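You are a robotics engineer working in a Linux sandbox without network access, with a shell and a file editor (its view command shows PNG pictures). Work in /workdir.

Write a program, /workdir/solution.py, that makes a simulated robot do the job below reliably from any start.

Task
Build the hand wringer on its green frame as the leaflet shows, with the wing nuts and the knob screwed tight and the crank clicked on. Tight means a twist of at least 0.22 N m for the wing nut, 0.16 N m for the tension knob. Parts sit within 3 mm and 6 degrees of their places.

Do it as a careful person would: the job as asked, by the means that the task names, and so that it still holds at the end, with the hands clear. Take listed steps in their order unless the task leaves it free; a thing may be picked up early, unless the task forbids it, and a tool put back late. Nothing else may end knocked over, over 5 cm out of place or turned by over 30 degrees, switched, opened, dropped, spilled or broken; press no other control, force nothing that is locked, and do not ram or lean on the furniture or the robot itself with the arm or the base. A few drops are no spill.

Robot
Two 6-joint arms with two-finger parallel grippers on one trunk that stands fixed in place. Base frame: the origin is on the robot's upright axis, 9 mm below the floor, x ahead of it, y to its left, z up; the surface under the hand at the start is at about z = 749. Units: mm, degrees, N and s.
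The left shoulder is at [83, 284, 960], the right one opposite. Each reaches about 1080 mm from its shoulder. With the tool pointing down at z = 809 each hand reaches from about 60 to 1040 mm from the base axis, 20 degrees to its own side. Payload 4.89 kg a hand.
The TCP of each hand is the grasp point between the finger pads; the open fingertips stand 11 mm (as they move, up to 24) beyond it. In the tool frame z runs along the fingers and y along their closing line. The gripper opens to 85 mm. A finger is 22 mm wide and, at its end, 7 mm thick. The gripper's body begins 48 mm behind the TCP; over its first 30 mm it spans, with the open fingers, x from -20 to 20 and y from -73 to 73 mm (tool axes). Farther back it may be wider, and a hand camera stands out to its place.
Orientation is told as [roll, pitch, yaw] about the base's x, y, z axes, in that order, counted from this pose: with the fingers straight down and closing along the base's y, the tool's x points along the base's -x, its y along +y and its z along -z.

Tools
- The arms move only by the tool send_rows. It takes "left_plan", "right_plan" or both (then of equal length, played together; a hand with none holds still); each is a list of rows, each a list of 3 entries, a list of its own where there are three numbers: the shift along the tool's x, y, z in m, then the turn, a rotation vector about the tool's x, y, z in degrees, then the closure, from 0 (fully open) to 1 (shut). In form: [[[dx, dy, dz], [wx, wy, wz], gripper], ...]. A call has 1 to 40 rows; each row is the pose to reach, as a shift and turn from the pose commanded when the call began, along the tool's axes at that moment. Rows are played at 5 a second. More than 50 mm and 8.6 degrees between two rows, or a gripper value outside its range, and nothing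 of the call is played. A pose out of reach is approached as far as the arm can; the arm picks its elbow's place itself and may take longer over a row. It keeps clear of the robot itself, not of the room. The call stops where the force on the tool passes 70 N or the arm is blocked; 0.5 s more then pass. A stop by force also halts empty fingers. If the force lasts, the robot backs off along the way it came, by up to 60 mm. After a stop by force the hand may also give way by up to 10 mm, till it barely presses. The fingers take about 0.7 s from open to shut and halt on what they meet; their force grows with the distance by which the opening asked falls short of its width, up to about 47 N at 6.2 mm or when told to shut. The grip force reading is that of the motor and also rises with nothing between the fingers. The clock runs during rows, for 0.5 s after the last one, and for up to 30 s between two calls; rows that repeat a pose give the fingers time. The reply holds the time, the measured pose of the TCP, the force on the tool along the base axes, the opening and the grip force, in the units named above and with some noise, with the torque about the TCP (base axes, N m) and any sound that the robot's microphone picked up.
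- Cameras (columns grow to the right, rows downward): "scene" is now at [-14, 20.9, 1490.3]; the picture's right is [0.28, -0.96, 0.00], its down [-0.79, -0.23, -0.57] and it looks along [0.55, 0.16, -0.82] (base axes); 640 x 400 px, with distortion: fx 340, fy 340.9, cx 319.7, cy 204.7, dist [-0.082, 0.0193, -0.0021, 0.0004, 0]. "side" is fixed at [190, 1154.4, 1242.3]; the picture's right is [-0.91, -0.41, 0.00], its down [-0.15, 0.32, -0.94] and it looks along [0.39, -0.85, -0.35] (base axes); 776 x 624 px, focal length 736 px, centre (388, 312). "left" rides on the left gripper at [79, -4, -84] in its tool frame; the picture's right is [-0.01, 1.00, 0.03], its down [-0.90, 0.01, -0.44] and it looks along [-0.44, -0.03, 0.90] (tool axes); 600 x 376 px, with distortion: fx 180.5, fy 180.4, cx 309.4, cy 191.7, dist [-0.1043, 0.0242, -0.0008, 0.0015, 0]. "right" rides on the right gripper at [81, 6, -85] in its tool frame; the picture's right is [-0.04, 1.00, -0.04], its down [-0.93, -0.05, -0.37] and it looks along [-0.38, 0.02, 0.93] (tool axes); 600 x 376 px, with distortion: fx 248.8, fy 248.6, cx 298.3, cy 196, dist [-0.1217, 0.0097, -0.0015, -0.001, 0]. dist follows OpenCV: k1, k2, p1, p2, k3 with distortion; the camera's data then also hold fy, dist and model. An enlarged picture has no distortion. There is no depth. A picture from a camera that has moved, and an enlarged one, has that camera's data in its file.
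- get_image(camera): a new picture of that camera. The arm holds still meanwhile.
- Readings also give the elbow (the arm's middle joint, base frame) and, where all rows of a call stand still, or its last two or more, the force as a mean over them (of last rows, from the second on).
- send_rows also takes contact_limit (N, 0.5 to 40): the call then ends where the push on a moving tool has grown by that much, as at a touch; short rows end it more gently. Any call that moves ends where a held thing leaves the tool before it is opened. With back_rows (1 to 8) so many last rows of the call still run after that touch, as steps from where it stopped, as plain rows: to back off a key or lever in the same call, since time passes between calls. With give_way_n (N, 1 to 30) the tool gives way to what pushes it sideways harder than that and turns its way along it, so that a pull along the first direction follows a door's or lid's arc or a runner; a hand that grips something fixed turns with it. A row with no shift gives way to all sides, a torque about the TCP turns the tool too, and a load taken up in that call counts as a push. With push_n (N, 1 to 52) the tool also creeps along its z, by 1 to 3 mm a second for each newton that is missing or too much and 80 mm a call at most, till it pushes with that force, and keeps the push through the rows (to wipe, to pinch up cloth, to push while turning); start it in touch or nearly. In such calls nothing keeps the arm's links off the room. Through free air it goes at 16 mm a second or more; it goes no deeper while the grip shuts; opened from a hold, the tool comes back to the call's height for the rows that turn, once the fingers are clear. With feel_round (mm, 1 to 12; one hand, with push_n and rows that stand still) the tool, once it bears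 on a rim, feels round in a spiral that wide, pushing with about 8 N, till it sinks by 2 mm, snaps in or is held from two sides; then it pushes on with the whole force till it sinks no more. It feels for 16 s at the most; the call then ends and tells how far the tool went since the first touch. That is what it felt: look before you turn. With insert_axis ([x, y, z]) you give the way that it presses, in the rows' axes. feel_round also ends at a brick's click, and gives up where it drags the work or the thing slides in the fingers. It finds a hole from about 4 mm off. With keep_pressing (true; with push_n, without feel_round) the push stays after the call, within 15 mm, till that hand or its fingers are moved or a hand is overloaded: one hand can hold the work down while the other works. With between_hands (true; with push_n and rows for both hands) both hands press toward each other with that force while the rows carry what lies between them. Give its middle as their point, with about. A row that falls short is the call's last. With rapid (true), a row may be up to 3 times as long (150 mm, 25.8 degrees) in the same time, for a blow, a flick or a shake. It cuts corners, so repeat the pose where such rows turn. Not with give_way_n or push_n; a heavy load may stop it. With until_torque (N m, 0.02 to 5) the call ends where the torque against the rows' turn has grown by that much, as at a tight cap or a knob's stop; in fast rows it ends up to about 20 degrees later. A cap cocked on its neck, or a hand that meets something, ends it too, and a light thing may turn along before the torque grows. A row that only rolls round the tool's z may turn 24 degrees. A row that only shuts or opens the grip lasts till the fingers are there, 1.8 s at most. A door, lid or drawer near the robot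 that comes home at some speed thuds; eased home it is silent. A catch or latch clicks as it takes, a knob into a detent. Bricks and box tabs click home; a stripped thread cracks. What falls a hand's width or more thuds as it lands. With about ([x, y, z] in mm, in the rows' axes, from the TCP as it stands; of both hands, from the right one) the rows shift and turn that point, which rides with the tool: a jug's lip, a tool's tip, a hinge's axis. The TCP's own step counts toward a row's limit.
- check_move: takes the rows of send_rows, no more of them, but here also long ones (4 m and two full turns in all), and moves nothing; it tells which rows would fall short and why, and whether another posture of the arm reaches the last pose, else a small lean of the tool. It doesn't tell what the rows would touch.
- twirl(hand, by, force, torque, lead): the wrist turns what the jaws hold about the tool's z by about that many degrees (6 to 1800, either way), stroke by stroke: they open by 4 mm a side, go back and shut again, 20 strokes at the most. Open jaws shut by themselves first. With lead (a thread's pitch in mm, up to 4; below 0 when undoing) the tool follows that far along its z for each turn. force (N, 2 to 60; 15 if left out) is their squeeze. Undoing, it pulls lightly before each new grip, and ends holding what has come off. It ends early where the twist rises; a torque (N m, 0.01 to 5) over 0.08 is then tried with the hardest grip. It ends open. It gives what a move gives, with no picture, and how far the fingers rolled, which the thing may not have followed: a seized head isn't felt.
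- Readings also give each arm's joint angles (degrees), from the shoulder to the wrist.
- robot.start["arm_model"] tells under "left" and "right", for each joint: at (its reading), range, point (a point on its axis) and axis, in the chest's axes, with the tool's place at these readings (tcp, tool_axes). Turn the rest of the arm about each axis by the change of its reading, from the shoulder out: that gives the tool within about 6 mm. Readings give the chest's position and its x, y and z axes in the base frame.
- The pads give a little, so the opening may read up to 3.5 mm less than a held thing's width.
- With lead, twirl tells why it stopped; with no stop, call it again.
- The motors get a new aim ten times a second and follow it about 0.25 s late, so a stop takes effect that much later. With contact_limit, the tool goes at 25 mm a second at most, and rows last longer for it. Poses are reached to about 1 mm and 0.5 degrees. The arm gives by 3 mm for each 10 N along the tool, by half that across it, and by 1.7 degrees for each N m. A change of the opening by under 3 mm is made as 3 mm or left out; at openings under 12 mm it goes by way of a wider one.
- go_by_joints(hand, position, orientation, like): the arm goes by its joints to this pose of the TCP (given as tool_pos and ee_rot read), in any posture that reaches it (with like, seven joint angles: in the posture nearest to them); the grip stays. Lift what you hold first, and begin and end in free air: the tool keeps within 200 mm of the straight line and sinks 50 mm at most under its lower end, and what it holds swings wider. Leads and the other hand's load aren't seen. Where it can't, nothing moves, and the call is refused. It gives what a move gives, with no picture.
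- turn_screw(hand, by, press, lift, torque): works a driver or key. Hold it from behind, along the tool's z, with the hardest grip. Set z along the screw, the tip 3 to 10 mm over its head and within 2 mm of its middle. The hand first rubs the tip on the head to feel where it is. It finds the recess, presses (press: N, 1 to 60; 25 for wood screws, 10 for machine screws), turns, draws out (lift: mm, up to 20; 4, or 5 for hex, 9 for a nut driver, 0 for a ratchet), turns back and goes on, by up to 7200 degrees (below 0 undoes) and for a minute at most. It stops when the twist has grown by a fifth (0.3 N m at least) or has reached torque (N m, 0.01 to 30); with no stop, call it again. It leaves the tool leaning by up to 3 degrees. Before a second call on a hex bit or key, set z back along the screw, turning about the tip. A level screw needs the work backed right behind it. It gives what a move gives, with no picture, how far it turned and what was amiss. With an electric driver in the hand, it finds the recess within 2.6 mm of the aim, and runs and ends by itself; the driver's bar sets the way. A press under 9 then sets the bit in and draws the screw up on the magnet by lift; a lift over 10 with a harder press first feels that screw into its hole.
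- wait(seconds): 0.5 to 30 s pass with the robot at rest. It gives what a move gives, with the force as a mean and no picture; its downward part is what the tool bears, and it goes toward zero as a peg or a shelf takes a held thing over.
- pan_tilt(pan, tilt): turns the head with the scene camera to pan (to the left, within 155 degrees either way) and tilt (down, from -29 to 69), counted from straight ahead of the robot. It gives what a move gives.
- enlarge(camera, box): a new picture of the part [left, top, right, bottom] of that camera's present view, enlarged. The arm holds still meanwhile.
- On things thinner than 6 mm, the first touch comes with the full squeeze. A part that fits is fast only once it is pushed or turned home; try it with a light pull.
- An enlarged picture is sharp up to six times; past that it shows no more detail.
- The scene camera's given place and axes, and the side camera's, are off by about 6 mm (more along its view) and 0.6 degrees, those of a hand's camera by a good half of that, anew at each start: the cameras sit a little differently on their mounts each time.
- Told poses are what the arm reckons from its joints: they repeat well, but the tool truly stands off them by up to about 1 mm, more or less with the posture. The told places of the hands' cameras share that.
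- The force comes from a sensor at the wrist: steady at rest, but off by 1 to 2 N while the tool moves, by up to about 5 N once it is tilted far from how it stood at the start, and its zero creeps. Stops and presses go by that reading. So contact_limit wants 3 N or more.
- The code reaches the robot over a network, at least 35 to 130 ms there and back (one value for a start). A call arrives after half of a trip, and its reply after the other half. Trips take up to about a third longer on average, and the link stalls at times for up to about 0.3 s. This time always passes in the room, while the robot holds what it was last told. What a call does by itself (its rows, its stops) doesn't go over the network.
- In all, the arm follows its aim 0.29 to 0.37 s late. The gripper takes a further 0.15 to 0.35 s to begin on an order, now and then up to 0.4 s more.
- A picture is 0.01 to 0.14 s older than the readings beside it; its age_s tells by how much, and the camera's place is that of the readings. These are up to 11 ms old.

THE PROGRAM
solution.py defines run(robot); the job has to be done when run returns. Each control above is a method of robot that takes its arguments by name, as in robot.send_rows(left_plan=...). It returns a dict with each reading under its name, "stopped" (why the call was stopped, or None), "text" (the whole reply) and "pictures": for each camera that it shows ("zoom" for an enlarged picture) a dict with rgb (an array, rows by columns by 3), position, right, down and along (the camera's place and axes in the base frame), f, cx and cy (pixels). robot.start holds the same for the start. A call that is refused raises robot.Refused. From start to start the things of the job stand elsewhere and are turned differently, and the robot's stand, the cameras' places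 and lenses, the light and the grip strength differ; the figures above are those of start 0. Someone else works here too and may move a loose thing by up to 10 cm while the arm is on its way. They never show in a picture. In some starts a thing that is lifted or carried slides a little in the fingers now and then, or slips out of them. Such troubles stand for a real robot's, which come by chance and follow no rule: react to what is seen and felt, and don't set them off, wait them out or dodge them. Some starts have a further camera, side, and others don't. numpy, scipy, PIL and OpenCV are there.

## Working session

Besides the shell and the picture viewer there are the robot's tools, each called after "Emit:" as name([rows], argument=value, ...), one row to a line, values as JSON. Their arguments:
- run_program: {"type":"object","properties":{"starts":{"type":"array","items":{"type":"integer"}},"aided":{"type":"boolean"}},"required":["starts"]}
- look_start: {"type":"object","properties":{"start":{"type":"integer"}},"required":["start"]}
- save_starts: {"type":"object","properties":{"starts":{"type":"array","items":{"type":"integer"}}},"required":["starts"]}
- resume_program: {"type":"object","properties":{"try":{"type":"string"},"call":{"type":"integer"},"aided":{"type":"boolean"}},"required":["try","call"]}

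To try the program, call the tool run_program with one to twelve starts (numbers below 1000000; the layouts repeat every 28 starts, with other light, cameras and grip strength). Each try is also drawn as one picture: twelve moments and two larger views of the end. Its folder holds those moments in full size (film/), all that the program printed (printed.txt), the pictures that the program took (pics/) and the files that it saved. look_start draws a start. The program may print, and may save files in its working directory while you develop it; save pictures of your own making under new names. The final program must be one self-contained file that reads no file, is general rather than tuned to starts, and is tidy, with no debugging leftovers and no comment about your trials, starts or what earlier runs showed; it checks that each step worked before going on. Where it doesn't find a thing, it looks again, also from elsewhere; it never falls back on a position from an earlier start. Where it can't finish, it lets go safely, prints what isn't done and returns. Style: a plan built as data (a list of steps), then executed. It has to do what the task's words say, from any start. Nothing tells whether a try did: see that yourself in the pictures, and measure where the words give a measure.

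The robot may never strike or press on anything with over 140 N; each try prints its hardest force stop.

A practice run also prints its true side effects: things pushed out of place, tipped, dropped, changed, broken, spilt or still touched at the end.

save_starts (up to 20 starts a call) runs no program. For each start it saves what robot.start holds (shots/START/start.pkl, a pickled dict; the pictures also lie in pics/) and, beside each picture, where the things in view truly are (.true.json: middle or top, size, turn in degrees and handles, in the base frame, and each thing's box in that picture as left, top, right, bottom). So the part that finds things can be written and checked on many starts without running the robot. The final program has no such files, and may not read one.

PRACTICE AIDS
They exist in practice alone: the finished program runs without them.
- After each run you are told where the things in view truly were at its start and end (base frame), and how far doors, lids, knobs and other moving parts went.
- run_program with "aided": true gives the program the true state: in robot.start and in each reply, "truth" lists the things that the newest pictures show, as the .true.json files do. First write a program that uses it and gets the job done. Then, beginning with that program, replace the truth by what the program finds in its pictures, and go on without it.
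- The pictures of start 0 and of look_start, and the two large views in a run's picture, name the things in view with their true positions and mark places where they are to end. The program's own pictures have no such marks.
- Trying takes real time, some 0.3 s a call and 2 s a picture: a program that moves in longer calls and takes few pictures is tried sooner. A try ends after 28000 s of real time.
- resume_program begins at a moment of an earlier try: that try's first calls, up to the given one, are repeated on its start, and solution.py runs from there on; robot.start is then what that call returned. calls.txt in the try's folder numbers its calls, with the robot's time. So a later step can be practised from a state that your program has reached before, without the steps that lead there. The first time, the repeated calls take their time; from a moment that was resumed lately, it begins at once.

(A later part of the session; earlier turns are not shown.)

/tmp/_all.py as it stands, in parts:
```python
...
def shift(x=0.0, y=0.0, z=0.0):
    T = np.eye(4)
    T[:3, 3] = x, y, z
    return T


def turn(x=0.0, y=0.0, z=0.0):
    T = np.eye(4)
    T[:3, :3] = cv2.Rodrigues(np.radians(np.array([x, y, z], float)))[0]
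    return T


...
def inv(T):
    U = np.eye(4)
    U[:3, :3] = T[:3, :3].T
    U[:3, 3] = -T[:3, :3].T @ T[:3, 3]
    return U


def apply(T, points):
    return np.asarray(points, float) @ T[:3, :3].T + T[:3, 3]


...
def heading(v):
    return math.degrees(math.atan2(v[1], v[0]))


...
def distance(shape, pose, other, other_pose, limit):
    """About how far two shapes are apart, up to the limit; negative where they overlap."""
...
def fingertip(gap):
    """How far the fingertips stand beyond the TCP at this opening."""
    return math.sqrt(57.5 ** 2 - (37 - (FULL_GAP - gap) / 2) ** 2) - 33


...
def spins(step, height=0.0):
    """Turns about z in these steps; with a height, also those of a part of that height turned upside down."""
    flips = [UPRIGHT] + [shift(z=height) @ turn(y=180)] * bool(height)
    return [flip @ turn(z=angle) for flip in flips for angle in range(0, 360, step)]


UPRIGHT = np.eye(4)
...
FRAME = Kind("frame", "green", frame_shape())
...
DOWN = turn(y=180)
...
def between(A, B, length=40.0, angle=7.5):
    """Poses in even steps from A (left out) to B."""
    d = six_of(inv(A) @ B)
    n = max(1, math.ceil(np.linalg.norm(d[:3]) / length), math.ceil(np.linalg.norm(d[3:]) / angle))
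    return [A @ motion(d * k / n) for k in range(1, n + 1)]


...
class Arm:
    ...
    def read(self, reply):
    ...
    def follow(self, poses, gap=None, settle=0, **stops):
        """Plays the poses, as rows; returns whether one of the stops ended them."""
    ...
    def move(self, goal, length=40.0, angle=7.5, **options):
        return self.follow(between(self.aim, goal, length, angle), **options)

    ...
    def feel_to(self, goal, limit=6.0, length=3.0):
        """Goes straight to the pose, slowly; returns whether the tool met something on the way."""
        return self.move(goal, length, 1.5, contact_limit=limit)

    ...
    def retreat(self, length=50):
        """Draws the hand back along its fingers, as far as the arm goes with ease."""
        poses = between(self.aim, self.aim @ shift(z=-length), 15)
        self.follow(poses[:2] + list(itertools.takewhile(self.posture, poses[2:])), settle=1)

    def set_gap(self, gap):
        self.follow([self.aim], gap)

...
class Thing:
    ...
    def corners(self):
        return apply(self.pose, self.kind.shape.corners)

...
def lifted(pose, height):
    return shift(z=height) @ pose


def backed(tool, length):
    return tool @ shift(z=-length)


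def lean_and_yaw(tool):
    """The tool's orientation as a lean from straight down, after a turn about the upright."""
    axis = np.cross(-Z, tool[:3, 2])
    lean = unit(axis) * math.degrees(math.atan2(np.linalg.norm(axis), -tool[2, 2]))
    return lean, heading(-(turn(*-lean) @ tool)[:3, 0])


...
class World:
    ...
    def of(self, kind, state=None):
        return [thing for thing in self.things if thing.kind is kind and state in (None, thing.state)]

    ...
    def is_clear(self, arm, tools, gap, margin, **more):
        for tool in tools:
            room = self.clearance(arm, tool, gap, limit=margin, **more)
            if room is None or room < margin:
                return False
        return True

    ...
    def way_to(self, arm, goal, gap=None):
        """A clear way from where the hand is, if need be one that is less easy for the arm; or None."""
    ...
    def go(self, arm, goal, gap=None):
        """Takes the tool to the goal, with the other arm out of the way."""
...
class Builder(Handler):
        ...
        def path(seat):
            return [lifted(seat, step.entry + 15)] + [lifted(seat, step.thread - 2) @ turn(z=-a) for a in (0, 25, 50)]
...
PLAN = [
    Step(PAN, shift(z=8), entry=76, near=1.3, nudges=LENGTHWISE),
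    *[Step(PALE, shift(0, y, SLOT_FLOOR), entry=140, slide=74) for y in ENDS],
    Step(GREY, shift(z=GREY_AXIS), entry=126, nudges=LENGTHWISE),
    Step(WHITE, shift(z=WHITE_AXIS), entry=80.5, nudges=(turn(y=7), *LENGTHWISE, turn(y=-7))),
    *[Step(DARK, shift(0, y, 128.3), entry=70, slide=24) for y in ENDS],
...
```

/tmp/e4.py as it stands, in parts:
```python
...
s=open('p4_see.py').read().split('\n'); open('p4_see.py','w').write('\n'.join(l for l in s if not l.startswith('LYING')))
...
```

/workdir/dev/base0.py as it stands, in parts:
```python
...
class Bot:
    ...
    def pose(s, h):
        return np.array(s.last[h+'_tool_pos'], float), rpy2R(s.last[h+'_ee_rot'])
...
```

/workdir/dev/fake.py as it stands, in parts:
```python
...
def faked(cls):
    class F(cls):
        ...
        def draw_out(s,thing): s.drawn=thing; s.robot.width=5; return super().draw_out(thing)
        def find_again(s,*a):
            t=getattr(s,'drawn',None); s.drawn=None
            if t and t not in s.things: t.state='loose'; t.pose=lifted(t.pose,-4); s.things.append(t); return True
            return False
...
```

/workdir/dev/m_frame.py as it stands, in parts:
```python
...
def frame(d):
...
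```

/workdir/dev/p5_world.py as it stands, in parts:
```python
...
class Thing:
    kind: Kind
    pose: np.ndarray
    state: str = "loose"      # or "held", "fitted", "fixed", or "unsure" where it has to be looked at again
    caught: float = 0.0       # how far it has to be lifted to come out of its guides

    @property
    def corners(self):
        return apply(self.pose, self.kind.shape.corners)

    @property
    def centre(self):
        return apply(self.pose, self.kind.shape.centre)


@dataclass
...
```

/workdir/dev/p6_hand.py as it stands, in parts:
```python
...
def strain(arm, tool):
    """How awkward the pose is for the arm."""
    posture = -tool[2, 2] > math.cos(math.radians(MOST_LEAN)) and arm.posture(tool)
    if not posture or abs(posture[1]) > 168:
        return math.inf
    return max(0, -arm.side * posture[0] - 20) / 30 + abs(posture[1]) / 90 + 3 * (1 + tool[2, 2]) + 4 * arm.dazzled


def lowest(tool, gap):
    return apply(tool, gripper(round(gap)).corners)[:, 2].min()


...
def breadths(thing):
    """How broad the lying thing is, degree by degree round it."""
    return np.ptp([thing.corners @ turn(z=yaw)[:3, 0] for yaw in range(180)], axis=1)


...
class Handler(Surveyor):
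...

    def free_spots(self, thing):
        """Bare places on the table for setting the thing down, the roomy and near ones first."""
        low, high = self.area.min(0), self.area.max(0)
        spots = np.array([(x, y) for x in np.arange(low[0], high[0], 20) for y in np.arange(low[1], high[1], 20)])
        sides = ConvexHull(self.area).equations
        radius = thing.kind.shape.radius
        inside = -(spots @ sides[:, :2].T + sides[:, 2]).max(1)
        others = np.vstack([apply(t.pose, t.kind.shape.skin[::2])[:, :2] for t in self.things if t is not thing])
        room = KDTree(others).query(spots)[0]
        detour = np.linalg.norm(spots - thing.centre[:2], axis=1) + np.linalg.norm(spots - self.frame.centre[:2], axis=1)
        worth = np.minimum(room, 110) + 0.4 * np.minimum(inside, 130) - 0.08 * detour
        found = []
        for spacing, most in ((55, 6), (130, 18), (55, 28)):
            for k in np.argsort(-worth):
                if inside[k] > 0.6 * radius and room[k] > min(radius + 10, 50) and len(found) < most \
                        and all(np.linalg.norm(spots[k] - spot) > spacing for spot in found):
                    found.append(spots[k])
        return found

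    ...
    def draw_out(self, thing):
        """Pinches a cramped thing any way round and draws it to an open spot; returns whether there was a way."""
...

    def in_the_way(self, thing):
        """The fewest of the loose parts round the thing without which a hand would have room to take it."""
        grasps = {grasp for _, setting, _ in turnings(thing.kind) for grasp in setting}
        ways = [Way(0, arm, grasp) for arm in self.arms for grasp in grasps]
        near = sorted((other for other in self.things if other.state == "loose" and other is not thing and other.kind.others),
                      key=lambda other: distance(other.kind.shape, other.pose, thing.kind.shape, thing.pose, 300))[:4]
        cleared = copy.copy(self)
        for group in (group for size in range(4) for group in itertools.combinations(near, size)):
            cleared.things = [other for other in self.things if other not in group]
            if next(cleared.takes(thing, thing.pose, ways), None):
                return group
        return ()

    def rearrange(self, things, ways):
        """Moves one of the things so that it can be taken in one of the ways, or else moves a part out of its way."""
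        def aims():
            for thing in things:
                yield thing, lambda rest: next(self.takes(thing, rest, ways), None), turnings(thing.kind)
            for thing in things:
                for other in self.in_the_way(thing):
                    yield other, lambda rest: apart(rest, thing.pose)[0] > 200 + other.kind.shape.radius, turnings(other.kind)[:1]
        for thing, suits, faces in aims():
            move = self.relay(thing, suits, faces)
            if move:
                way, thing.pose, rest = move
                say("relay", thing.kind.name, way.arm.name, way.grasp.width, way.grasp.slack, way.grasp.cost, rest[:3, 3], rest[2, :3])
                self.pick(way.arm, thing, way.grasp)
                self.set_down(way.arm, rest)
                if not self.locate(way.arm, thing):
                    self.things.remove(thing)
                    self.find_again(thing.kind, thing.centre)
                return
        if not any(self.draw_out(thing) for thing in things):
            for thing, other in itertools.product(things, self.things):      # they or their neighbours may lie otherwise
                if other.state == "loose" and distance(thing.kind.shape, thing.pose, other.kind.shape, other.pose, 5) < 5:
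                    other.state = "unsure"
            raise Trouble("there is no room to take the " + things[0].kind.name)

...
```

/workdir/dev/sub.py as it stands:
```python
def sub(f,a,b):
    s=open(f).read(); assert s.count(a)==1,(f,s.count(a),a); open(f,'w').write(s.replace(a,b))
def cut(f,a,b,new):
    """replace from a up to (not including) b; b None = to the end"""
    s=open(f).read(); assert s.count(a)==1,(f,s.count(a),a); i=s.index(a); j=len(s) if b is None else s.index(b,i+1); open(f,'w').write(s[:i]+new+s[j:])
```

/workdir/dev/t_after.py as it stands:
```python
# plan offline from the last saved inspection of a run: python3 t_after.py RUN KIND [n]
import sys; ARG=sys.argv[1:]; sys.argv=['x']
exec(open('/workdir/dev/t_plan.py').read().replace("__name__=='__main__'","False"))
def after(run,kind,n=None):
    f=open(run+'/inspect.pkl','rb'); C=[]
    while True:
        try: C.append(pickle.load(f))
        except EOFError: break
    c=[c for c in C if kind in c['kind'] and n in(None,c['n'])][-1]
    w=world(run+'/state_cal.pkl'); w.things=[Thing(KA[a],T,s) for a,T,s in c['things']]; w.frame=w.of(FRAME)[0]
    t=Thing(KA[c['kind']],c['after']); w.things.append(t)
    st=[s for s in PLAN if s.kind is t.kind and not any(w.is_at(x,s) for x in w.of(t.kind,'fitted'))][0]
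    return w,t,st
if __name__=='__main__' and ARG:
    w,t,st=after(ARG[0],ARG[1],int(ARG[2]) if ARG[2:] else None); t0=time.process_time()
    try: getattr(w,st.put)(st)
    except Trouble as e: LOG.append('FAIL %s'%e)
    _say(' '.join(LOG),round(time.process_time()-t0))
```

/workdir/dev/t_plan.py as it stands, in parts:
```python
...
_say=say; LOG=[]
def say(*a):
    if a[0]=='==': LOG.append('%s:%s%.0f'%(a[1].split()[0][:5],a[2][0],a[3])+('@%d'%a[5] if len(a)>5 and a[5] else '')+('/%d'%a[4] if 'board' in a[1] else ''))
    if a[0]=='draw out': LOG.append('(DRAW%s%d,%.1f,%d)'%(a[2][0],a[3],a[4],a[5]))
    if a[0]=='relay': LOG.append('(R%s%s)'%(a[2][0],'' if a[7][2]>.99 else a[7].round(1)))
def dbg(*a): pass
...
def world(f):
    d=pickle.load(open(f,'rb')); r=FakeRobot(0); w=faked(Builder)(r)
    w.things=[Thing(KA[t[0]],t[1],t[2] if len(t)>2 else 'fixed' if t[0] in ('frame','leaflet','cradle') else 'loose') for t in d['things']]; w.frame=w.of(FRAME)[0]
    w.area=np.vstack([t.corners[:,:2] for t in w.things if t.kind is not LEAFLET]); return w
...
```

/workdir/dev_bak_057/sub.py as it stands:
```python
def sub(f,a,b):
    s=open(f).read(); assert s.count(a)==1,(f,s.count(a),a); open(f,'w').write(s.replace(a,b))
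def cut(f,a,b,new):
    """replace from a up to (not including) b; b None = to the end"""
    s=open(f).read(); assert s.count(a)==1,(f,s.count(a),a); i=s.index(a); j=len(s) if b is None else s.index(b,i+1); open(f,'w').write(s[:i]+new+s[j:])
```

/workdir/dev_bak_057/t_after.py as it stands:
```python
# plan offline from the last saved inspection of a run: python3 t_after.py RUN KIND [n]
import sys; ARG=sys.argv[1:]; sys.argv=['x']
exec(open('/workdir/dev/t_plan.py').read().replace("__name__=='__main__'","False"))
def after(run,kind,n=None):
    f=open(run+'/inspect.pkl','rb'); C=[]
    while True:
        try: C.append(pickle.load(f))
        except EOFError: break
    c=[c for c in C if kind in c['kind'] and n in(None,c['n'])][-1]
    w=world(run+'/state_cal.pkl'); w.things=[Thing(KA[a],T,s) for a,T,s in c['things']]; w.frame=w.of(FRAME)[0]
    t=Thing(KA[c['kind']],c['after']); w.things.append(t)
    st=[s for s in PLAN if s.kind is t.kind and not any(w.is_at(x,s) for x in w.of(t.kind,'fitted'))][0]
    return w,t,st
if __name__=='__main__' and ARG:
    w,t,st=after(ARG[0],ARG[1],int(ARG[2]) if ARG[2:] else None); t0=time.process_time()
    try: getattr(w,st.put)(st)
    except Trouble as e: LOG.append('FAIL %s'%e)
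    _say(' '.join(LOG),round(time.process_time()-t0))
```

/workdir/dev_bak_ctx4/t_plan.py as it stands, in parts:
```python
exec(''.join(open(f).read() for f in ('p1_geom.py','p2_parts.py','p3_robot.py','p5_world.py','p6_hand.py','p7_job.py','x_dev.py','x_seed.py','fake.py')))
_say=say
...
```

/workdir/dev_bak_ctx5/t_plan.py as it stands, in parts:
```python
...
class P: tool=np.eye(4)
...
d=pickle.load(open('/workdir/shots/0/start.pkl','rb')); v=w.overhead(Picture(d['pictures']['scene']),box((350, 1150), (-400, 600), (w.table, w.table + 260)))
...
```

```bash
cd /workdir/dev && cat > t_near.py <<'EOF'
# offline: parts lying at random near the frame, at their step; is there any move?  python3 t_near.py SEED N [kinds]
import sys; ARG=sys.argv[1:]; sys.argv=['x']
exec(open('/workdir/dev/t_plan.py').read().split("if __name__")[0])
RUNS=sorted(glob.glob('/workdir/runs/058_*'))+sorted(glob.glob('/workdir/runs/048_*'))
def scene(seed,idx):
    rng=np.random.default_rng([seed,idx]); step=PLAN[idx]; kind=step.kind
    run=RUNS[rng.integers(len(RUNS))]
    f=run+('/state_cal.pkl' if idx==0 else '/state_%d.pkl'%(len(PLAN)-idx+1))
    if not os.path.exists(f): return None
    w=world(f); w.area=pickle.load(open(f,'rb'))['area']; t=w.of(kind,'loose')[0]
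    for o in w.of(kind,'loose')[1:]: w.things.remove(o)
    faces=kind.faces+kind.tumbled
    for _ in range(999):
        face=faces[0] if rng.random()<.5 else faces[rng.integers(len(faces))]
        yaw=rng.uniform(0,360) if kind.shape.radius<70 or rng.random()<.3 else rng.normal(0,10)
        t.pose=w.frame.pose@shift(*rng.uniform((-150,-200),(150,230))*[1,1 if kind.shape.radius<70 else .3])@turn(z=yaw)@face
        if all(distance(kind.shape,t.pose,o.kind.shape,o.pose,2)>=1 for o in w.things if o is not t) and distance(kind.shape,t.pose,FRAME.shape,w.frame.pose,80)<70: break
    return w,t,step,run
if __name__=='__main__':
  for idx in [int(a) for a in ARG[2:]]:
    out=[]
    for seed in range(int(ARG[0]),int(ARG[0])+int(ARG[1])):
        sc=scene(seed,idx)
        if not sc: continue
        w,t,step,run=sc; LOG.clear(); t0=time.process_time(); P=inv(w.frame.pose)@t.pose
        at=(apply(P,t.kind.shape.centre)[:2].round(),round(heading(P[:3,0])),P[2,:3].round(1),round(distance(t.kind.shape,t.pose,FRAME.shape,w.frame.pose,80)))
        try: getattr(w,step.put)(step)
        except Trouble as e: LOG.append('FAIL %s'%str(e)[:25])
        _say(idx,seed,step.kind.name[:5],*at,' '.join(LOG),round(time.process_time()-t0)); sys.stdout.flush()
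EOF
export OMP_NUM_THREADS=1 OPENBLAS_NUM_THREADS=1
(timeout 570 python3 t_near.py 0 10 16 0 2 4 6 8 > /tmp/n1.txt 2>&1 &) ; timeout 570 python3 t_near.py 0 10 9 10 11 13 14 17 > /tmp/n2.txt 2>&1; cat /tmp/n1.txt /tmp/n2.txt | cut -c1-130
```

```text
16 0 feed  [-95. -37.] 5 [-1.  0.  0.] 21 (DRAWr13,6.4,10) (Rl[-0.6  0.   0.8]) feed:l0/22 6
16 1 feed  [132.  14.] 11 [-1.  0.  0.] 24 (DRAWr12,9.8,42) (Rl[-0.6  0.   0.8]) feed:l0/22 5
16 2 feed  [-116.   39.] 6 [0. 0. 1.] 33 (Rl) feed:l1/22 5
16 3 feed  [92. 51.] 157 [-1.  0.  0.] 4 (DRAWl13,3.8,44) (Rl[-0.6  0.   0.8]) feed:l0/22 5
16 4 feed  [145.  48.] 7 [0. 0. 1.] 61 (Rl) feed:l0/22 7
16 5 feed  [146.  23.] 21 [0. 0. 1.] 34 feed:r3/22 4
16 6 feed  [142.  21.] 0 [0. 0. 1.] 61 (Rl) feed:l0/22 7
16 7 feed  [108. -58.] 1 [0. 0. 1.] 36 (Rr) feed:l0/22 11
16 8 feed  [-79. -52.] 5 [0. 0. 1.] 2 (Rr) feed:l1/22 8
16 9 feed  [-148.   66.] -13 [-1.  0.  0.] 42 (Rl[-0.6  0.   0.8]) feed:l0/22 5
0 0 drip  [131.  45.] -7 [0. 1. 0.] 22 (Rl) drip:l0 2
0 1 drip  [76.  9.] 3 [ 0.  0. -1.] 1 (DRAWr52,16.3,8) (Rl[ 0.  0. -1.]) (Rl[0. 1. 0.]) (Rl) drip:l0 14
0 2 drip  [127.   1.] -10 [0. 1. 0.] 48 (Rl) drip:l0 2
0 3 drip  [-119.   50.] -1 [-1.  0.  0.] 24 (Rl[0. 1. 0.]) (Rl[0. 1. 0.]) (Rl[0. 1. 0.]) (Rl[0. 1. 0.]) (Rl[0. 1. 0.]) FAIL the dr
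0 4 drip  [121.   2.] 2 [0. 1. 0.] 48 (Rl) drip:l0 2
0 5 drip  [-134.  -11.] 4 [-1.  0.  0.] 32 (Rl[0. 1. 0.]) (Rr) drip:l0 2
0 6 drip  [146.  57.] 162 [-1.  0.  0.] 43 (Rl[-1.  0.  0.]) (Rl[0. 1. 0.]) (Rl) drip:l0 4
0 7 drip  [114.   6.] 96 [0. 1. 0.] 40 (Rl[0. 1. 0.]) (Rl) drip:l0 2
0 8 drip  [111. -10.] -4 [ 0.  0. -1.] 35 (Rl[ 0.  0. -1.]) (Rl[0. 1. 0.]) (Rr) drip:l0 5
0 9 drip  [145.  41.] -61 [0. 0. 1.] 15 drip:l0 1
2 0 pale  [-106. -150.] -144 [0. 0. 1.] 40 pale:l0@74 2
2 1 pale  [112.  84.] 33 [0. 0. 1.] 34 pale:l2@74 2
2 2 pale  [-43. 221.] 86 [0. 1. 0.] 47 (DRAWl37,12.8,14) (Rl[0. 1. 0.]) (Rl) pale:l0@74 9
2 3 pale  [ -55. -187.] 165 [0. 0. 1.] 49 pale:l2@68 2
2 4 pale  [ 119. -140.] -157 [ 0.  0. -1.] 41 (Rl[ 0.  0. -1.]) (Rl[-1.  0.  0.]) pale:l4@10 5
2 5 pale  [-119.  -91.] 69 [0. 0. 1.] 44 (Rl) pale:r5@16 3
2 6 pale  [  91. -141.] 80 [0. 0. 1.] 32 (Rr) pale:l0@74 4
2 7 pale  [ -30. -175.] 49 [0. 0. 1.] 24 pale:l0@74 2
2 8 pale  [-146.   38.] -4 [0. 0. 1.] 50 pale:l5@16 2
2 9 pale  [-115.   97.] 117 [0. 0. 1.] 39 pale:l5@18 2
4 0 white [110.  28.] 9 [0. 0. 1.] 19 FAIL there is no room to take  9
4 1 white [147.   3.] -3 [0. 0. 1.] 36 white:l1 0
4 2 white [114. -39.] -8 [0. 0. 1.] 19 white:l2 0
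4 3 white [143. -21.] 13 [0. 0. 1.] 25 (DRAWl51,8.2,100) white:l1 10
4 4 white [-89.   7.] 10 [0. 0. 1.] 10 (DRAWl51,7.2,10) (DRAWl51,11.2,10) white:l1 13
4 5 white [-111.   17.] 3 [0. 0. 1.] 26 white:l1 0
4 6 white [-144.   49.] 6 [0. 0. 1.] 32 white:l1 0
4 7 white [-90.  20.] 3 [0. 0. 1.] 18 white:l1 0
4 8 white [-149.  -13.] 0 [0. 0. 1.] 40 white:l1 0
4 9 white [122.   8.] -5 [0. 0. 1.] 21 white:l1 0
6 0 dark  [-129. -144.] -63 [-1.  0.  0.] 37 (Rr) dark:l0@12 1
6 1 dark  [117. 221.] -70 [0. 0. 1.] 64 dark:l0@12 0
6 2 dark  [125. -11.] 144 [0. 0. 1.] 42 dark:l0@12 0
6 3 dark  [-130.  -58.] 110 [-1.  0.  0.] 37 (Rl) dark:l0@12 1
6 4 dark  [-63. 161.] 51 [0. 0. 1.] 7 (Rl) dark:l0@12 2
6 5 dark  [ 37. 178.] -35 [0. 0. 1.] 6 (Rl) dark:r0@12 4
6 6 dark  [-67.  36.] 118 [0. 0. 1.] 4 (Rl) dark:l0@12 3
6 7 dark  [-73. -21.] -57 [-1.  0.  0.] 13 (Rl[-1.  0.  0.]) (Rr) dark:l0@12 3
6 8 dark  [132.  56.] 135 [0. 0. 1.] 43 dark:l0@12 0
6 9 dark  [ -73. -170.] 134 [ 0.   0.8 -0.6] 30 (Rr[0. 1. 0.]) (Rl) dark:l0@12 2
8 0 coil  [-127.    7.] 54 [0. 1. 0.] 48 (DRAWl18,2.8,20) (Rl) coil:l0 36
8 1 coil  [  70. -161.] -46 [0. 1. 0.] 27 (Rr) coil:l0 1
8 2 coil  [126. -30.] 71 [0. 0. 1.] 46 coil:l0 0
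8 3 coil  [ -49. -134.] 179 [0. 0. 1.] 4 coil:r2 0
8 4 coil  [-86.  60.] 119 [0. 1. 0.] 20 (Rl) coil:l0 1
8 5 coil  [63. -0.] 102 [0. 0. 1.] 9 coil:l1 1
8 6 coil  [-93. -80.] 15 [0. 0. 1.] 40 coil:l1 0
8 7 coil  [-126.  169.] -141 [0. 0. 1.] 60 coil:l0 0
8 8 coil  [-104.  -47.] 15 [0. 0. 1.] 46 coil:l0 0
8 9 coil  [ 25. 189.] 124 [0. 0. 1.] 28 coil:l1 0
9 0 press [89. 67.] -8 [0. 0. 1.] 14 press:l3 1
9 1 press [-108.   64.] 7 [-1.  0.  0.] 40 (Rl[-0.6  0.   0.8]) press:l0 1
9 2 press [-142.   -2.] 0 [0. 0. 1.] 61 press:l0 0
9 3 press [-101.  -53.] 0 [-1.  0.  0.] 43 (Rl[-0.6  0.   0.8]) press:l0 2
9 4 press [-99. -14.] -3 [0. 0. 1.] 33 press:l0 2
9 5 press [76. 42.] 6 [0. 0. 1.] 6 FAIL there is no room to take  17
9 6 press [104.   5.] 12 [-1.  0.  0.] 25 (Rl[-0.6  0.   0.8]) press:l0 2
9 7 press [-73. -42.] 0 [-1.  0.  0.] 22 FAIL there is no room to take  6
9 8 press [94. -5.] 10 [0. 0. 1.] 15 press:l2 1
9 9 press [-110.    8.] 9 [-1.  0.  0.] 39 (Rl[-0.6  0.   0.8]) press:l0 1
10 0 gear  [ 84. 220.] 41 [0. 0. 1.] 36 gear:l0 0
10 1 gear  [-106. -178.] -160 [0. 0. 1.] 36 gear:l0 1
10 2 gear  [ -42. -189.] -87 [1. 0. 0.] 12 (Rr[1. 0. 0.]) (Rr) gear:l2 2
10 3 gear  [-118.   68.] -22 [1. 0. 0.] 9 (Rl[1. 0. 0.]) (Rl) gear:l0 2
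10 4 gear  [ 105. -125.] 19 [0. 0. 1.] 16 gear:l0 0
10 5 gear  [ -79. -162.] 64 [0. 0. 1.] 15 gear:l1 0
10 6 gear  [-144.   92.] -36 [0. 0. 1.] 19 gear:l0 0
10 7 gear  [  98. -195.] -91 [0. 0. 1.] 40 gear:l0 0
10 8 gear  [-145.  195.] -41 [0. 0. 1.] 63 gear:l0 0
10 9 gear  [112. 177.] 66 [0. 0. 1.] 31 gear:l0 0
11 0 top b [140.  30.] 4 [0. 0. 1.] 51 (Rl) top:l0 2
11 1 top b [120.  36.] -3 [0. 1. 0.] 25 (Rr) top:l0 2
11 2 top b [-145.   31.] 22 [0. 0. 1.] 18 top:l0 1
11 3 top b [-111.    3.] 7 [0. 0. 1.] 15 top:l0 1
11 4 top b [-140.  -11.] -7 [0. 0. 1.] 41 top:l0 1
11 5 top b [ 96. -22.] 5 [-1.  0.  0.] 1 FAIL there is no room to take  4
11 6 top b [128.  38.] 7 [0. 0. 1.] 33 top:l2 1
11 7 top b [-119.   53.] -11 [0. 0. 1.] 17 top:l0 0
11 8 top b [-79.  64.] -12 [-1.  0.  0.] 11 (DRAWl20,4.0,30) (Rl[-0.6  0.   0.8]) top:l0 3
11 9 top b [126.   4.] -3 [ 0.   0.1 -1. ] 39 (Rl[0. 1. 0.]) (Rl) top:l0 1
13 0 wing  [103.  14.] 73 [0.4 0.9 0. ] 36 (DRAWl35,5.5,44) (DRAWl21,3.1,30) (Rl) wing:l0 6
13 1 wing  [-138.  -76.] 40 [ 0.  0. -1.] 52 (Rl[ 0.   0.4 -0.9]) wing:l0 2
13 2 wing  [143.  -8.] 136 [ 0.  0. -1.] 57 (DRAWl18,6.8,46) (DRAWl18,2.8,16) (DRAWl18,2.8,12) (DRAWl18,2.8,12) (DRAWl18,2.8,12) F
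13 3 wing  [121. 143.] -153 [-0.4  0.9  0. ] 41 (DRAWl21,4.1,26) (Rl) wing:l0 4
13 4 wing  [ 82. -42.] -25 [0. 0. 1.] 15 (DRAWl33,6.4,44) wing:l0 17
13 5 wing  [-73. 168.] 145 [0. 0. 1.] 11 wing:l4 2
13 6 wing  [123.  67.] 5 [0. 0. 1.] 52 wing:l5 2
13 7 wing  [-120.   29.] 48 [0. 0. 1.] 44 wing:l2 2
13 8 wing  [-88. 118.] -14 [0. 0. 1.] 20 (DRAWl17,3.8,8) wing:l0 20
13 9 wing  [  76. -178.] -95 [0. 0. 1.] 34 wing:r0 2
14 0 tensi [-77. -90.] -71 [0.  1.  0.3] 4 tensi:l2 2
14 1 tensi [94. 73.] -178 [0.  1.  0.3] 29 (DRAWl49,6.9,46) tensi:l2 29
14 2 tensi [129. 176.] -62 [1. 0. 0.] 50 (Rl[1. 0. 0.]) tensi:l2 2
14 3 tensi [-99.  -6.] 64 [1. 0. 0.] 26 (Rl[1. 0. 0.]) tensi:l2 2
14 4 tensi [-79. 126.] 132 [1. 0. 0.] 3 (Rl[1. 0. 0.]) tensi:l2 3
14 5 tensi [ -9. 218.] 179 [ 0.  0. -1.] 47 (Rl[1. 0. 0.]) tensi:l4 1
14 6 tensi [ 96. 208.] -143 [ 0.  0. -1.] 42 (Rl[1. 0. 0.]) tensi:l3 3
14 7 tensi [-113.  165.] 163 [1. 0. 0.] 34 (Rl[1. 0. 0.]) tensi:l2 2
14 8 tensi [ 76. 188.] -151 [0. 1. 0.] 31 tensi:l2 0
14 9 tensi [-80. 194.] -49 [0.  1.  0.3] 35 tensi:l2 0
17 0 crank [-101.  124.] -69 [0. 0. 1.] 13 crank:r2 3
17 1 crank [-136. -190.] -108 [0. 0. 1.] 41 crank:l0 2
17 2 crank [119. -76.] 106 [-0.  0. -1.] 23 FAIL there is no room to take  4
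17 3 crank [ 108. -125.] 44 [0. 0. 1.] 5 FAIL there is no room to take  3
17 4 crank [-132.  217.] 7 [0. 0. 1.] 41 crank:l0 2
17 5 crank [107.  61.] 88 [0. 0. 1.] 19 (Rl) crank:l0 255
17 6 crank [104. 219.] 126 [-0.  0. -1.] 59 (Rl[-0.  0. -1.]) crank:l0 3
17 8 crank [ -98. -126.] -147 [-0.  0. -1.] 21 crank:r0 2
17 9 crank [143. 174.] 98 [0. 0. 1.] 47 crank:l0 2
```

```bash
cd /workdir/dev && PYTHONPATH=. python3 - <<'EOF'
from sub import *
sub('p6_hand.py','''    def free_spots(self, thing):
''','''    def roominess(self, spots, thing):
        """How far these spots lie from the other things, and how far within the part of the table that is in use."""
        sides = ConvexHull(self.area).equations
        others = np.vstack([apply(t.pose, t.kind.shape.skin[::2])[:, :2] for t in self.things if t is not thing])
        return KDTree(others).query(spots)[0], -(spots @ sides[:, :2].T + sides[:, 2]).max(1)

    def free_spots(self, thing):
''')
sub('p6_hand.py','''        sides = ConvexHull(self.area).equations
        radius = thing.kind.shape.radius
        inside = -(spots @ sides[:, :2].T + sides[:, 2]).max(1)
        others = np.vstack([apply(t.pose, t.kind.shape.skin[::2])[:, :2] for t in self.things if t is not thing])
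        room = KDTree(others).query(spots)[0]
''','''        radius, (room, inside) = thing.kind.shape.radius, self.roominess(spots, thing)
''')
sub('p6_hand.py','''    def in_the_way(self, thing):
''','''    def push_lines(self, thing):
        """The lines along which the thing, or an end of a long one, can be pushed, those that lead to most room first.
        Each is a point at the foot of its near side, a direction and a length."""
        shape, found = thing.kind.shape, []
        skin = apply(thing.pose, shape.skin)

        def room(way):
            pose = shift(*way) @ lifted(thing.pose, 2)
            return min(distance(shape, pose, t.kind.shape, t.pose, 8) + 8 * (t is self.frame) for t in self.things if t is not thing)
        for yaw in np.argmin(breadths(thing)) + np.arange(0, 360, 30):
            push, side = turn(z=yaw)[:3, :2].T
            lengths = list(itertools.takewhile(lambda length: room(push * length) > room(0 * push) - 4, range(10, 150, 10)))[3:]
            across = (skin - thing.centre) @ side
            for offset in (0, across.min() + 20, across.max() - 20) if np.ptp(across) > 90 else (0,):
                line = skin[np.abs(across - offset) < 9]
                if lengths and len(line):
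                    point = thing.centre + side * offset
                    free, inside = self.roominess(point[:2] + np.outer(lengths, push[:2]), thing)
                    worth = np.minimum(np.minimum(free, 2 * inside + 80), 140) - 0.1 * np.array(lengths)
                    x, y, _ = point + push * ((line - point) @ push).min()
                    found.append((worth.max(), np.array([x, y, skin[:, 2].min()]), push, lengths[worth.argmax()]))
        return [line for worth, *line in sorted(found, key=lambda line: -line[0]) if worth > 25]

    def push_out(self, thing):
        """Pushes a thing that no hand gets round along the table, with shut fingertips; returns whether there was a way."""
        leans = [UPRIGHT] + [turn(*turn(z=way)[:3, 0] * lean) for way in range(0, 360, 45) for lean in (20, 38, 54)]
        heights = [height for height in (3, 11) if height < np.ptp(thing.corners[:, 2]) - 4]
        for (point, push, length), height in itertools.product(self.push_lines(thing), heights):
            tools = [turn(z=heading(push)) @ lean @ spin @ DOWN @ shift(z=-fingertip(0)) for lean in leans for spin in spins(90)]
            starts = [(arm, shift(*point - push * gap + Z * (height - lowest(tool, 0))) @ tool)
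                      for arm in self.arms for tool in tools for gap in (15, 30)]
            for arm, start in sorted((choice for choice in starts if strain(*choice) < math.inf), key=lambda c: strain(*c)):
                path = between(start, shift(*push * (length + 15)) @ start, 15)
                if self.is_clear(arm, [backed(start, back) for back in (0, 15, 30, 50, 75)], 0, 2) \\
                        and self.is_clear(arm, path + [backed(path[-1], 35), backed(path[-1], 70)], 0, 3, skip=[thing]):
                    arm.set_gap(0)
                    if self.way_to(arm, backed(start, 75)):
                        say("push out", thing.kind.name, arm.name, (point - thing.centre) @ self.frame.pose[:3, :3], push @ self.frame.pose[:3, :3], length, lean_and_yaw(start))
                        self.go(arm, backed(start, 75))
                        thing.state = "unsure"
                        if not arm.feel_to(start, 6, 5):
                            arm.follow(path, contact_limit=12)
                            thing.pose = shift(*(arm.pose - start)[:2, 3]) @ thing.pose
                        arm.retreat(70)
                        self.things.remove(thing)
                        self.find_again(thing.kind, thing.centre)
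                        return True
        return False

    def in_the_way(self, thing):
''')
sub('p6_hand.py','''        if not any(self.draw_out(thing) for thing in things):
''','''        if not any(move(thing) for move in (self.draw_out, self.push_out) for thing in things):
''')
sub('t_plan.py','''    if a[0]=='relay':''','''    if a[0]=='push out': LOG.append('(PUSH%s%s%s%d/%d)'%(a[2][0],a[3][:2].round(),a[4][:2].round(1),a[5],np.linalg.norm(a[6][0])))
    if a[0]=='relay':''')
sub('fake.py','''        def find_again(s,*a):''','''        def push_out(s,thing):
            s.drawn=thing; s.robot.width=0; z=thing.pose[2,3]; r=super().push_out(thing); thing.pose[2,3]=z; return r
        def find_again(s,*a):''')
EOF
export OMP_NUM_THREADS=1 OPENBLAS_NUM_THREADS=1
(python3 t_after.py ../runs/058_start347 board;  python3 t_near.py 0 1 4;  python3 t_near.py 5 1 9 11) & (python3 t_near.py 7 1 9; python3 t_near.py 2 2 17); wait
```

```text
(PUSHr[  27. -101.][-0.9  0.5]80/20) feed:l0/22 11
9 7 press [-73. -42.] 0 [-1.  0.  0.] 22 (PUSHl[-10. -90.][ 0.9 -0.5]40/20) (PUSHr[-10. -90.][ 0.9 -0.5]140/20) (Rr[-0.6  0.   0.8]) press:l0 16
17 2 crank [119. -76.] 106 [-0.  0. -1.] 23 FAIL there is no room to take  11
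4 0 white [110.  28.] 9 [0. 0. 1.] 19 (PUSHl[   7. -126.][0.4 0.9]40/19) (PUSHl[-24. -19.][0.8 0.6]50/19) white:l1 19
17 3 crank [ 108. -125.] 44 [0. 0. 1.] 5 (PUSHr[21. 37.][-0.5 -0.9]140/38) crank:r0 4
9 5 press [76. 42.] 6 [0. 0. 1.] 6 (PUSHl[-24. 112.][ 0.6 -0.8]60/37) press:l0 21
11 5 top b [ 96. -22.] 5 [-1.  0.  0.] 1 (PUSHr[  10. -116.][-0.1  1. ]40/38) (DRAWl71,16.7,70) (Rl[-0.6  0.   0.8]) top:l0 13
```

```bash
cd /workdir/dev && PYTHONPATH=. python3 - <<'EOF'
from sub import *
cut('p6_hand.py','''        shape, found = thing.kind.shape, []
        skin = apply''','''            across = (skin - thing.centre) @ side''','''        shape, pose, found = thing.kind.shape, lifted(thing.pose, 2), []
        skin = apply(thing.pose, shape.skin)
        kept = [(other.kind.shape, other.pose, distance(shape, pose, other.kind.shape, other.pose, 5) - 1.5)
                for other in self.things if other is not thing]

        def is_free(way):
            return all(distance(shape, shift(*way) @ pose, *other, 5) > least for *other, least in kept)
        for yaw in np.argmin(breadths(thing)) + np.arange(0, 360, 30):
            push, side = turn(z=yaw)[:3, :2].T
            lengths = list(itertools.takewhile(lambda length: is_free(push * length), range(10, 150, 10)))[3:]
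''')
EOF
export OMP_NUM_THREADS=1 OPENBLAS_NUM_THREADS=1
(python3 t_after.py ../runs/058_start347 board;  python3 t_near.py 0 1 4;  python3 t_near.py 5 1 9 11) & (python3 t_near.py 7 1 9; python3 t_near.py 2 2 17); wait
```

```text
9 7 press [-73. -42.] 0 [-1.  0.  0.] 22 FAIL there is no room to take  7
(PUSHr[  27. -101.][-0.9  0.5]80/20) feed:l0/22 11
17 2 crank [119. -76.] 106 [-0.  0. -1.] 23 FAIL there is no room to take  12
17 3 crank [ 108. -125.] 44 [0. 0. 1.] 5 (PUSHr[21. 37.][-0.5 -0.9]140/38) crank:r0 5
4 0 white [110.  28.] 9 [0. 0. 1.] 19 (PUSHl[   7. -126.][0.4 0.9]40/19) (PUSHl[-21. 125.][ 0.2 -1. ]50/54) white:l1 19
9 5 press [76. 42.] 6 [0. 0. 1.] 6 (PUSHl[-24. 112.][ 0.6 -0.8]60/37) press:l0 23
11 5 top b [ 96. -22.] 5 [-1.  0.  0.] 1 (PUSHr[  10. -116.][-0.1  1. ]40/38) (DRAWl71,16.7,70) (Rl[-0.6  0.   0.8]) top:l0 14
```

```bash
cd /workdir/dev && grep -n "def push_lines" -A52 p6_hand.py | cut -c1-170; cat > /tmp/dbg1.py <<'EOF'
import sys; sys.argv=['x']
exec(open('/workdir/dev/t_near.py').read().split("if __name__=='__main__':\n  for idx")[0])
for seed,idx in ((7,9),(2,17)):
    w,t,step,run=scene(seed,idx); F=inv(w.frame.pose)
    _say(run,t.kind.name,[(o.kind.name,apply(F,o.centre).round(),round(distance(t.kind.shape,t.pose,o.kind.shape,o.pose,90))) for o in w.things if o is not t and o.state!='fitted' and distance(t.kind.shape,t.pose,o.kind.shape,o.pose,90)<90])
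    for p,d,l in w.push_lines(t): _say('  ',apply(F,p).round(),(F[:3,:3]@d).round(1),l)
EOF
OMP_NUM_THREADS=1 python3 /tmp/dbg1.py
```

```text
368:    def push_lines(self, thing):
369-        """The lines along which the thing, or an end of a long one, can be pushed, those that lead to most room first.
370-        Each is a point at the foot of its near side, a direction and a length."""
371-        shape, pose, found = thing.kind.shape, lifted(thing.pose, 2), []
372-        skin = apply(thing.pose, shape.skin)
373-        kept = [(other.kind.shape, other.pose, distance(shape, pose, other.kind.shape, other.pose, 5) - 1.5)
374-                for other in self.things if other is not thing]
375-
376-        def is_free(way):
377-            return all(distance(shape, shift(*way) @ pose, *other, 5) > least for *other, least in kept)
378-        for yaw in np.argmin(breadths(thing)) + np.arange(0, 360, 30):
379-            push, side = turn(z=yaw)[:3, :2].T
380-            lengths = list(itertools.takewhile(lambda length: is_free(push * length), range(10, 150, 10)))[3:]
381-            across = (skin - thing.centre) @ side
382-            for offset in (0, across.min() + 20, across.max() - 20) if np.ptp(across) > 90 else (0,):
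383-                line = skin[np.abs(across - offset) < 9]
384-                if lengths and len(line):
385-                    point = thing.centre + side * offset
386-                    free, inside = self.roominess(point[:2] + np.outer(lengths, push[:2]), thing)
387-                    worth = np.minimum(np.minimum(free, 2 * inside + 80), 140) - 0.1 * np.array(lengths)
388-                    x, y, _ = point + push * ((line - point) @ push).min()
389-                    found.append((worth.max(), np.array([x, y, skin[:, 2].min()]), push, lengths[worth.argmax()]))
390-        return [line for worth, *line in sorted(found, key=lambda line: -line[0]) if worth > 25]
391-
392-    def push_out(self, thing):
393-        """Pushes a thing that no hand gets round along the table, with shut fingertips; returns whether there was a way."""
394-        leans = [UPRIGHT] + [turn(*turn(z=way)[:3, 0] * lean) for way in range(0, 360, 45) for lean in (20, 38, 54)]
395-        heights = [height for height in (3, 11) if height < np.ptp(thing.corners[:, 2]) - 4]
396-        for (point, push, length), height in itertools.product(self.push_lines(thing), heights):
397-            tools = [turn(z=heading(push)) @ lean @ spin @ DOWN @ shift(z=-fingertip(0)) for lean in leans for spin in spins(90)]
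398-            starts = [(arm, shift(*point - push * gap + Z * (height - lowest(tool, 0))) @ tool)
399-                      for arm in self.arms for tool in tools for gap in (15, 30)]
400-            for arm, start in sorted((choice for choice in starts if strain(*choice) < math.inf), key=lambda c: strain(*c)):
401-                path = between(start, shift(*push * (length + 15)) @ start, 15)
402-                if self.is_clear(arm, [backed(start, back) for back in (0, 15, 30, 50, 75)], 0, 2) \
403-                        and self.is_clear(arm, path + [backed(path[-1], 35), backed(path[-1], 70)], 0, 3, skip=[thing]):
404-                    arm.set_gap(0)
405-                    if self.way_to(arm, backed(start, 75)):
406-                        say("push out", thing.kind.name, arm.name, (point - thing.centre) @ self.frame.pose[:3, :3], push @ self.frame.pose[:3, :3], length, lean_and_
407-                        self.go(arm, backed(start, 75))
408-                        thing.state = "unsure"
409-                        if not arm.feel_to(start, 6, 5):
410-                            arm.follow(path, contact_limit=12)
411-                            thing.pose = shift(*(arm.pose - start)[:2, 3]) @ thing.pose
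412-                        arm.retreat(70)
413-                        self.things.remove(thing)
414-                        self.find_again(thing.kind, thing.centre)
415-                        return True
416-        return False
417-
418-    def in_the_way(self, thing):
419-        """The fewest of the loose parts round the thing without which a hand would have room to take it."""
420-        grasps = {grasp for _, setting, _ in turnings(thing.kind) for grasp in setting}
/workdir/runs/048_start282 pressure bar [('frame', array([  0.,  15., 113.]), 22), ('gear guard', array([-60., 178.,  54.]), 84), ('crank', array([-105., -242.,   13.]), 43), ('wing nut', array([-101.,   54.,    9.]), 7)]
/workdir/runs/058_start343 crank [('frame', array([  0.,  15., 113.]), 23), ('leaflet', array([ 230., -326.,  130.]), 10)]
   [ 80. -72.   0.] [0.5 0.9 0. ] 80
   [119. -62.   0.] [0. 1. 0.] 40
   [126. -64.   0.] [0.5 0.9 0. ] 40
   [ 74. -68.   0.] [0.9 0.5 0. ] 40
```

```bash
cd /workdir/dev && PYTHONPATH=. python3 - <<'EOF'
from sub import *
sub('p6_hand.py','''                for other in self.things if other is not thing]

        def is_free(way):''','''                for other in self.things if other is not thing and not other.movable]

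        def is_free(way):''')
sub('p5_world.py','''    @property
    def centre(self):
        return apply(self.pose, self.kind.shape.centre)
''','''    @property
    def centre(self):
        return apply(self.pose, self.kind.shape.centre)

    @property
    def movable(self):
        """Whether it is a part that may be moved out of the way."""
        return self.state == "loose" and bool(self.kind.others)
''')
sub('p6_hand.py','''if other.state == "loose" and other is not thing and other.kind.others),''','''if other.movable and other is not thing),''')
sub('p6_hand.py','''                        arm.retreat(70)
                        self.things.remove(thing)
                        self.find_again(thing.kind, thing.centre)
                        return True
        return False
''','''                        self.doubt_round(thing)
                        arm.retreat(70)
                        self.things.remove(thing)
                        self.find_again(thing.kind, thing.centre)
                        return True
        return False

    def doubt_round(self, thing):
        """Notes that the thing and the loose ones that it touches may lie otherwise than was thought."""
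        for other in self.things:
            if other.state == "loose" and distance(thing.kind.shape, thing.pose, other.kind.shape, other.pose, 5) < 5:
                other.state = "unsure"
''')
sub('p6_hand.py','''            for thing, other in itertools.product(things, self.things):      # they or their neighbours may lie otherwise
                if other.state == "loose" and distance(thing.kind.shape, thing.pose, other.kind.shape, other.pose, 5) < 5:
                    other.state = "unsure"
''','''            for thing in things:
                self.doubt_round(thing)
''')
EOF
export OMP_NUM_THREADS=1 OPENBLAS_NUM_THREADS=1
(python3 t_near.py 7 1 9; timeout 500 python3 t_near.py 10 25 16 9 15 > /tmp/n1.txt 2>&1) & timeout 520 python3 t_near.py 10 25 11 3 12 7 > /tmp/n2.txt 2>&1; wait; cat /tmp/n1.txt /tmp/n2.txt | wc -l;  cat /tmp/n1.txt /tmp/n2.txt | grep "PUSH\|FAIL\|Error" | cut -c1-220
```

```text
9 7 press [-73. -42.] 0 [-1.  0.  0.] 22 (PUSHr[  13. -108.][-0.5  0.9]50/20) (Rl[-0.6  0.   0.8]) press:l0 9
26
16 10 feed  [90. -8.] -10 [-1.  0.  0.] 21 (PUSHl[ 3. 89.][ 0.4 -0.9]40/53) (Rr[-0.6  0.   0.8]) feed:l0/22 14
16 11 feed  [96. 39.] 15 [0. 0. 1.] 1 FAIL there is no room to take  16
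11 14 top b [126. -40.] 13 [-1.  0.  0.] 7 (PUSHr[   7. -110.][0.3 1. ]40/20) (DRAWl20,7.1,122) (Rl[-0.6  0.   0.8]) top:l0 12
```

```bash
cd /workdir/dev && cat /tmp/n1.txt /tmp/n2.txt | cut -c1-150; uptime; ps aux --sort=-%cpu | head -4 | cut -c1-150
```

```text
16 10 feed  [90. -8.] -10 [-1.  0.  0.] 21 (PUSHl[ 3. 89.][ 0.4 -0.9]40/53) (Rr[-0.6  0.   0.8]) feed:l0/22 14
16 11 feed  [96. 39.] 15 [0. 0. 1.] 1 FAIL there is no room to take  16
16 12 feed  [-139.  -55.] -14 [-1.  0.  0.] 34 (Rl[-0.6  0.   0.8]) feed:l0/22 4
11 10 top b [124.  67.] -3 [-1.  0.  0.] 25 (Rl[-0.6  0.   0.8]) top:l0 2
11 11 top b [-116.  -48.] -17 [0. 0. 1.] 3 top:l0 1
11 12 top b [-139.   33.] 5 [-1.  0.  0.] 42 (Rl[-0.6  0.   0.8]) top:l0 1
11 13 top b [144. -21.] 9 [ 0.  0. -1.] 40 (Rl[ 0.   0.1 -1. ]) (Rl[0. 1. 0.]) (Rl) top:l0 3
11 14 top b [126. -40.] 13 [-1.  0.  0.] 7 (PUSHr[   7. -110.][0.3 1. ]40/20) (DRAWl20,7.1,122) (Rl[-0.6  0.   0.8]) top:l0 12
11 15 top b [-140.  -32.] -6 [0. 0. 1.] 43 top:l0 0
11 16 top b [109.  36.] -3 [0. 0. 1.] 21 (Rl) top:l0 6
11 17 top b [-143.  -25.] 6 [0. 0. 1.] 52 top:l0 1
11 18 top b [124. -16.] -6 [0. 0. 1.] 32 (Rl) top:l0 3
11 19 top b [93. 30.] -80 [0. 1. 0.] 28 (Rl) top:l0 1
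11 20 top b [ 96. -44.] -3 [ 0.   0.1 -1. ] 14 (DRAWl73,17.9,100) (Rl[ 0.   0.1 -1. ]) (Rl[0. 1. 0.]) (Rl) top:l0 425
11 21 top b [ 77. -22.] 52 [0. 1. 0.] 2 (Rr) top:l0 2
11 22 top b [-119.   26.] 9 [0. 1. 0.] 31 (Rl) top:l0 1
11 23 top b [-90. -49.] -168 [0. 0. 1.] 10 top:l0 1
11 24 top b [-103.  -15.] 4 [ 0.   0.1 -1. ] 15 (Rl[0. 1. 0.]) (Rl) top:l0 3
11 25 top b [-129.  -26.] -10 [ 0.  0. -1.] 26 (Rl[0. 1. 0.]) (Rl) top:l0 2
11 26 top b [113.  62.] -8 [ 0.  0. -1.] 16 (Rl[0. 1. 0.]) (Rl) top:l0 2
11 27 top b [97. 28.] 16 [0. 1. 0.] 12 (Rl[0. 1. 0.]) (Rl) top:l0 2
11 28 top b [108. -24.] -179 [0. 0. 1.] 26 top:l1 1
11 29 top b [-140.  -50.] 2 [0. 0. 1.] 53 top:l0 1
11 30 top b [149. -17.] -5 [ 0.   0.1 -1. ] 43 (Rl[0. 1. 0.]) (Rr) top:l0 2
11 31 top b [-121.   42.] -17 [ 0.  0. -1.] 8 (Rl[0. 1. 0.]) (Rl) top:l0 2
11 32 top b [-125.   27.] 1 [0. 1. 0.] 35 (Rl) top:l0 1
 08:29:44 up 1 day,  1:22,  0 users,  load average: 0.43, 1.31, 1.16
USER       PID %CPU %MEM    VSZ   RSS TTY      STAT START   TIME COMMAND
root         1  0.4  0.3  69212 15752 ?        S<Ll Jan04   6:37 /process_api --firecracker-init --addr 0.0.0.0:2024 --max-ws-buffer-size 32768 --bloc
root      5114  0.3  0.0      0     0 ?        I    Jan04   4:53 [kdamond.0]
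```

```bash
cd /workdir/dev && cat > /tmp/prof.py <<'EOF'
import sys; sys.argv=['x']
exec(open('/workdir/dev/t_near.py').read().split("if __name__=='__main__':\n  for idx")[0])
import cProfile,pstats,signal
def h(*a): raise KeyboardInterrupt
signal.signal(signal.SIGALRM,h)
for seed,idx in ((13,16),(20,11)):
    w,t,step,run=scene(seed,idx); pr=cProfile.Profile(); signal.alarm(60); LOG.clear()
    try: pr.runcall(getattr(w,step.put),step)
    except (KeyboardInterrupt,Trouble): pass
    _say(LOG); pstats.Stats(pr).sort_stats('cumtime').print_stats(14)
EOF
OMP_NUM_THREADS=1 python3 /tmp/prof.py | grep -v "^$" | cut -c1-120
```

```text
[]
         79854682 function calls (79852922 primitive calls) in 60.000 seconds
   Ordered by: cumulative time
   List reduced from 260 to 14 due to restriction <14>
   ncalls  tottime  percall  cumtime  percall filename:lineno(function)
        1    0.000    0.000   60.000   60.000 /tmp/_all.py:2364(hook_on)
        1    0.000    0.000   57.897   57.897 /tmp/_all.py:2066(fetch)
        1    0.000    0.000   57.167   57.167 /tmp/_all.py:2042(rearrange)
        1    0.000    0.000   57.129   57.129 /tmp/_all.py:1788(relay)
       45    0.000    0.000   54.544    1.212 /tmp/_all.py:1779(can_carry)
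       45    0.013    0.000   54.543    1.212 /tmp/_all.py:1279(route)
      666    0.312    0.000   53.366    0.080 /tmp/_all.py:1256(straight_route)
       50    0.001    0.000   52.495    1.050 /tmp/_all.py:1783(can_put)
   147300    5.645    0.000   26.072    0.000 /tmp/_all.py:735(posture)
     8793    1.124    0.000   17.218    0.002 /tmp/_all.py:1209(clearance)
     5311    0.021    0.000   14.518    0.003 /tmp/_all.py:1235(is_clear)
   128425    1.305    0.000   13.542    0.000 /tmp/_all.py:681(between)
   324987    3.176    0.000   12.305    0.000 /tmp/_all.py:176(distance)
[]
         75047355 function calls in 60.000 seconds
   Ordered by: cumulative time
   List reduced from 254 to 14 due to restriction <14>
   ncalls  tottime  percall  cumtime  percall filename:lineno(function)
        1    0.000    0.000   60.000   60.000 /tmp/_all.py:2269(lower)
        1    0.000    0.000   59.608   59.608 /tmp/_all.py:2066(fetch)
        1    0.000    0.000   59.608   59.608 /tmp/_all.py:2042(rearrange)
        1    0.001    0.001   59.515   59.515 /tmp/_all.py:1788(relay)
      108    0.001    0.000   58.283    0.540 /tmp/_all.py:1783(can_put)
       52    0.001    0.000   57.222    1.100 /tmp/_all.py:1779(can_carry)
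       52    0.018    0.000   57.221    1.100 /tmp/_all.py:1279(route)
      684    0.407    0.001   55.322    0.081 /tmp/_all.py:1256(straight_route)
   135821    5.909    0.000   27.227    0.000 /tmp/_all.py:735(posture)
   125337    1.392    0.000   14.333    0.000 /tmp/_all.py:681(between)
     5864    1.040    0.000   14.211    0.002 /tmp/_all.py:1209(clearance)
     8579    0.774    0.000   10.501    0.001 /tmp/_all.py:1242(sweep)
     4246    0.019    0.000   10.495    0.002 /tmp/_all.py:1235(is_clear)
   216109    2.399    0.000    9.985    0.000 /tmp/_all.py:176(distance)
```

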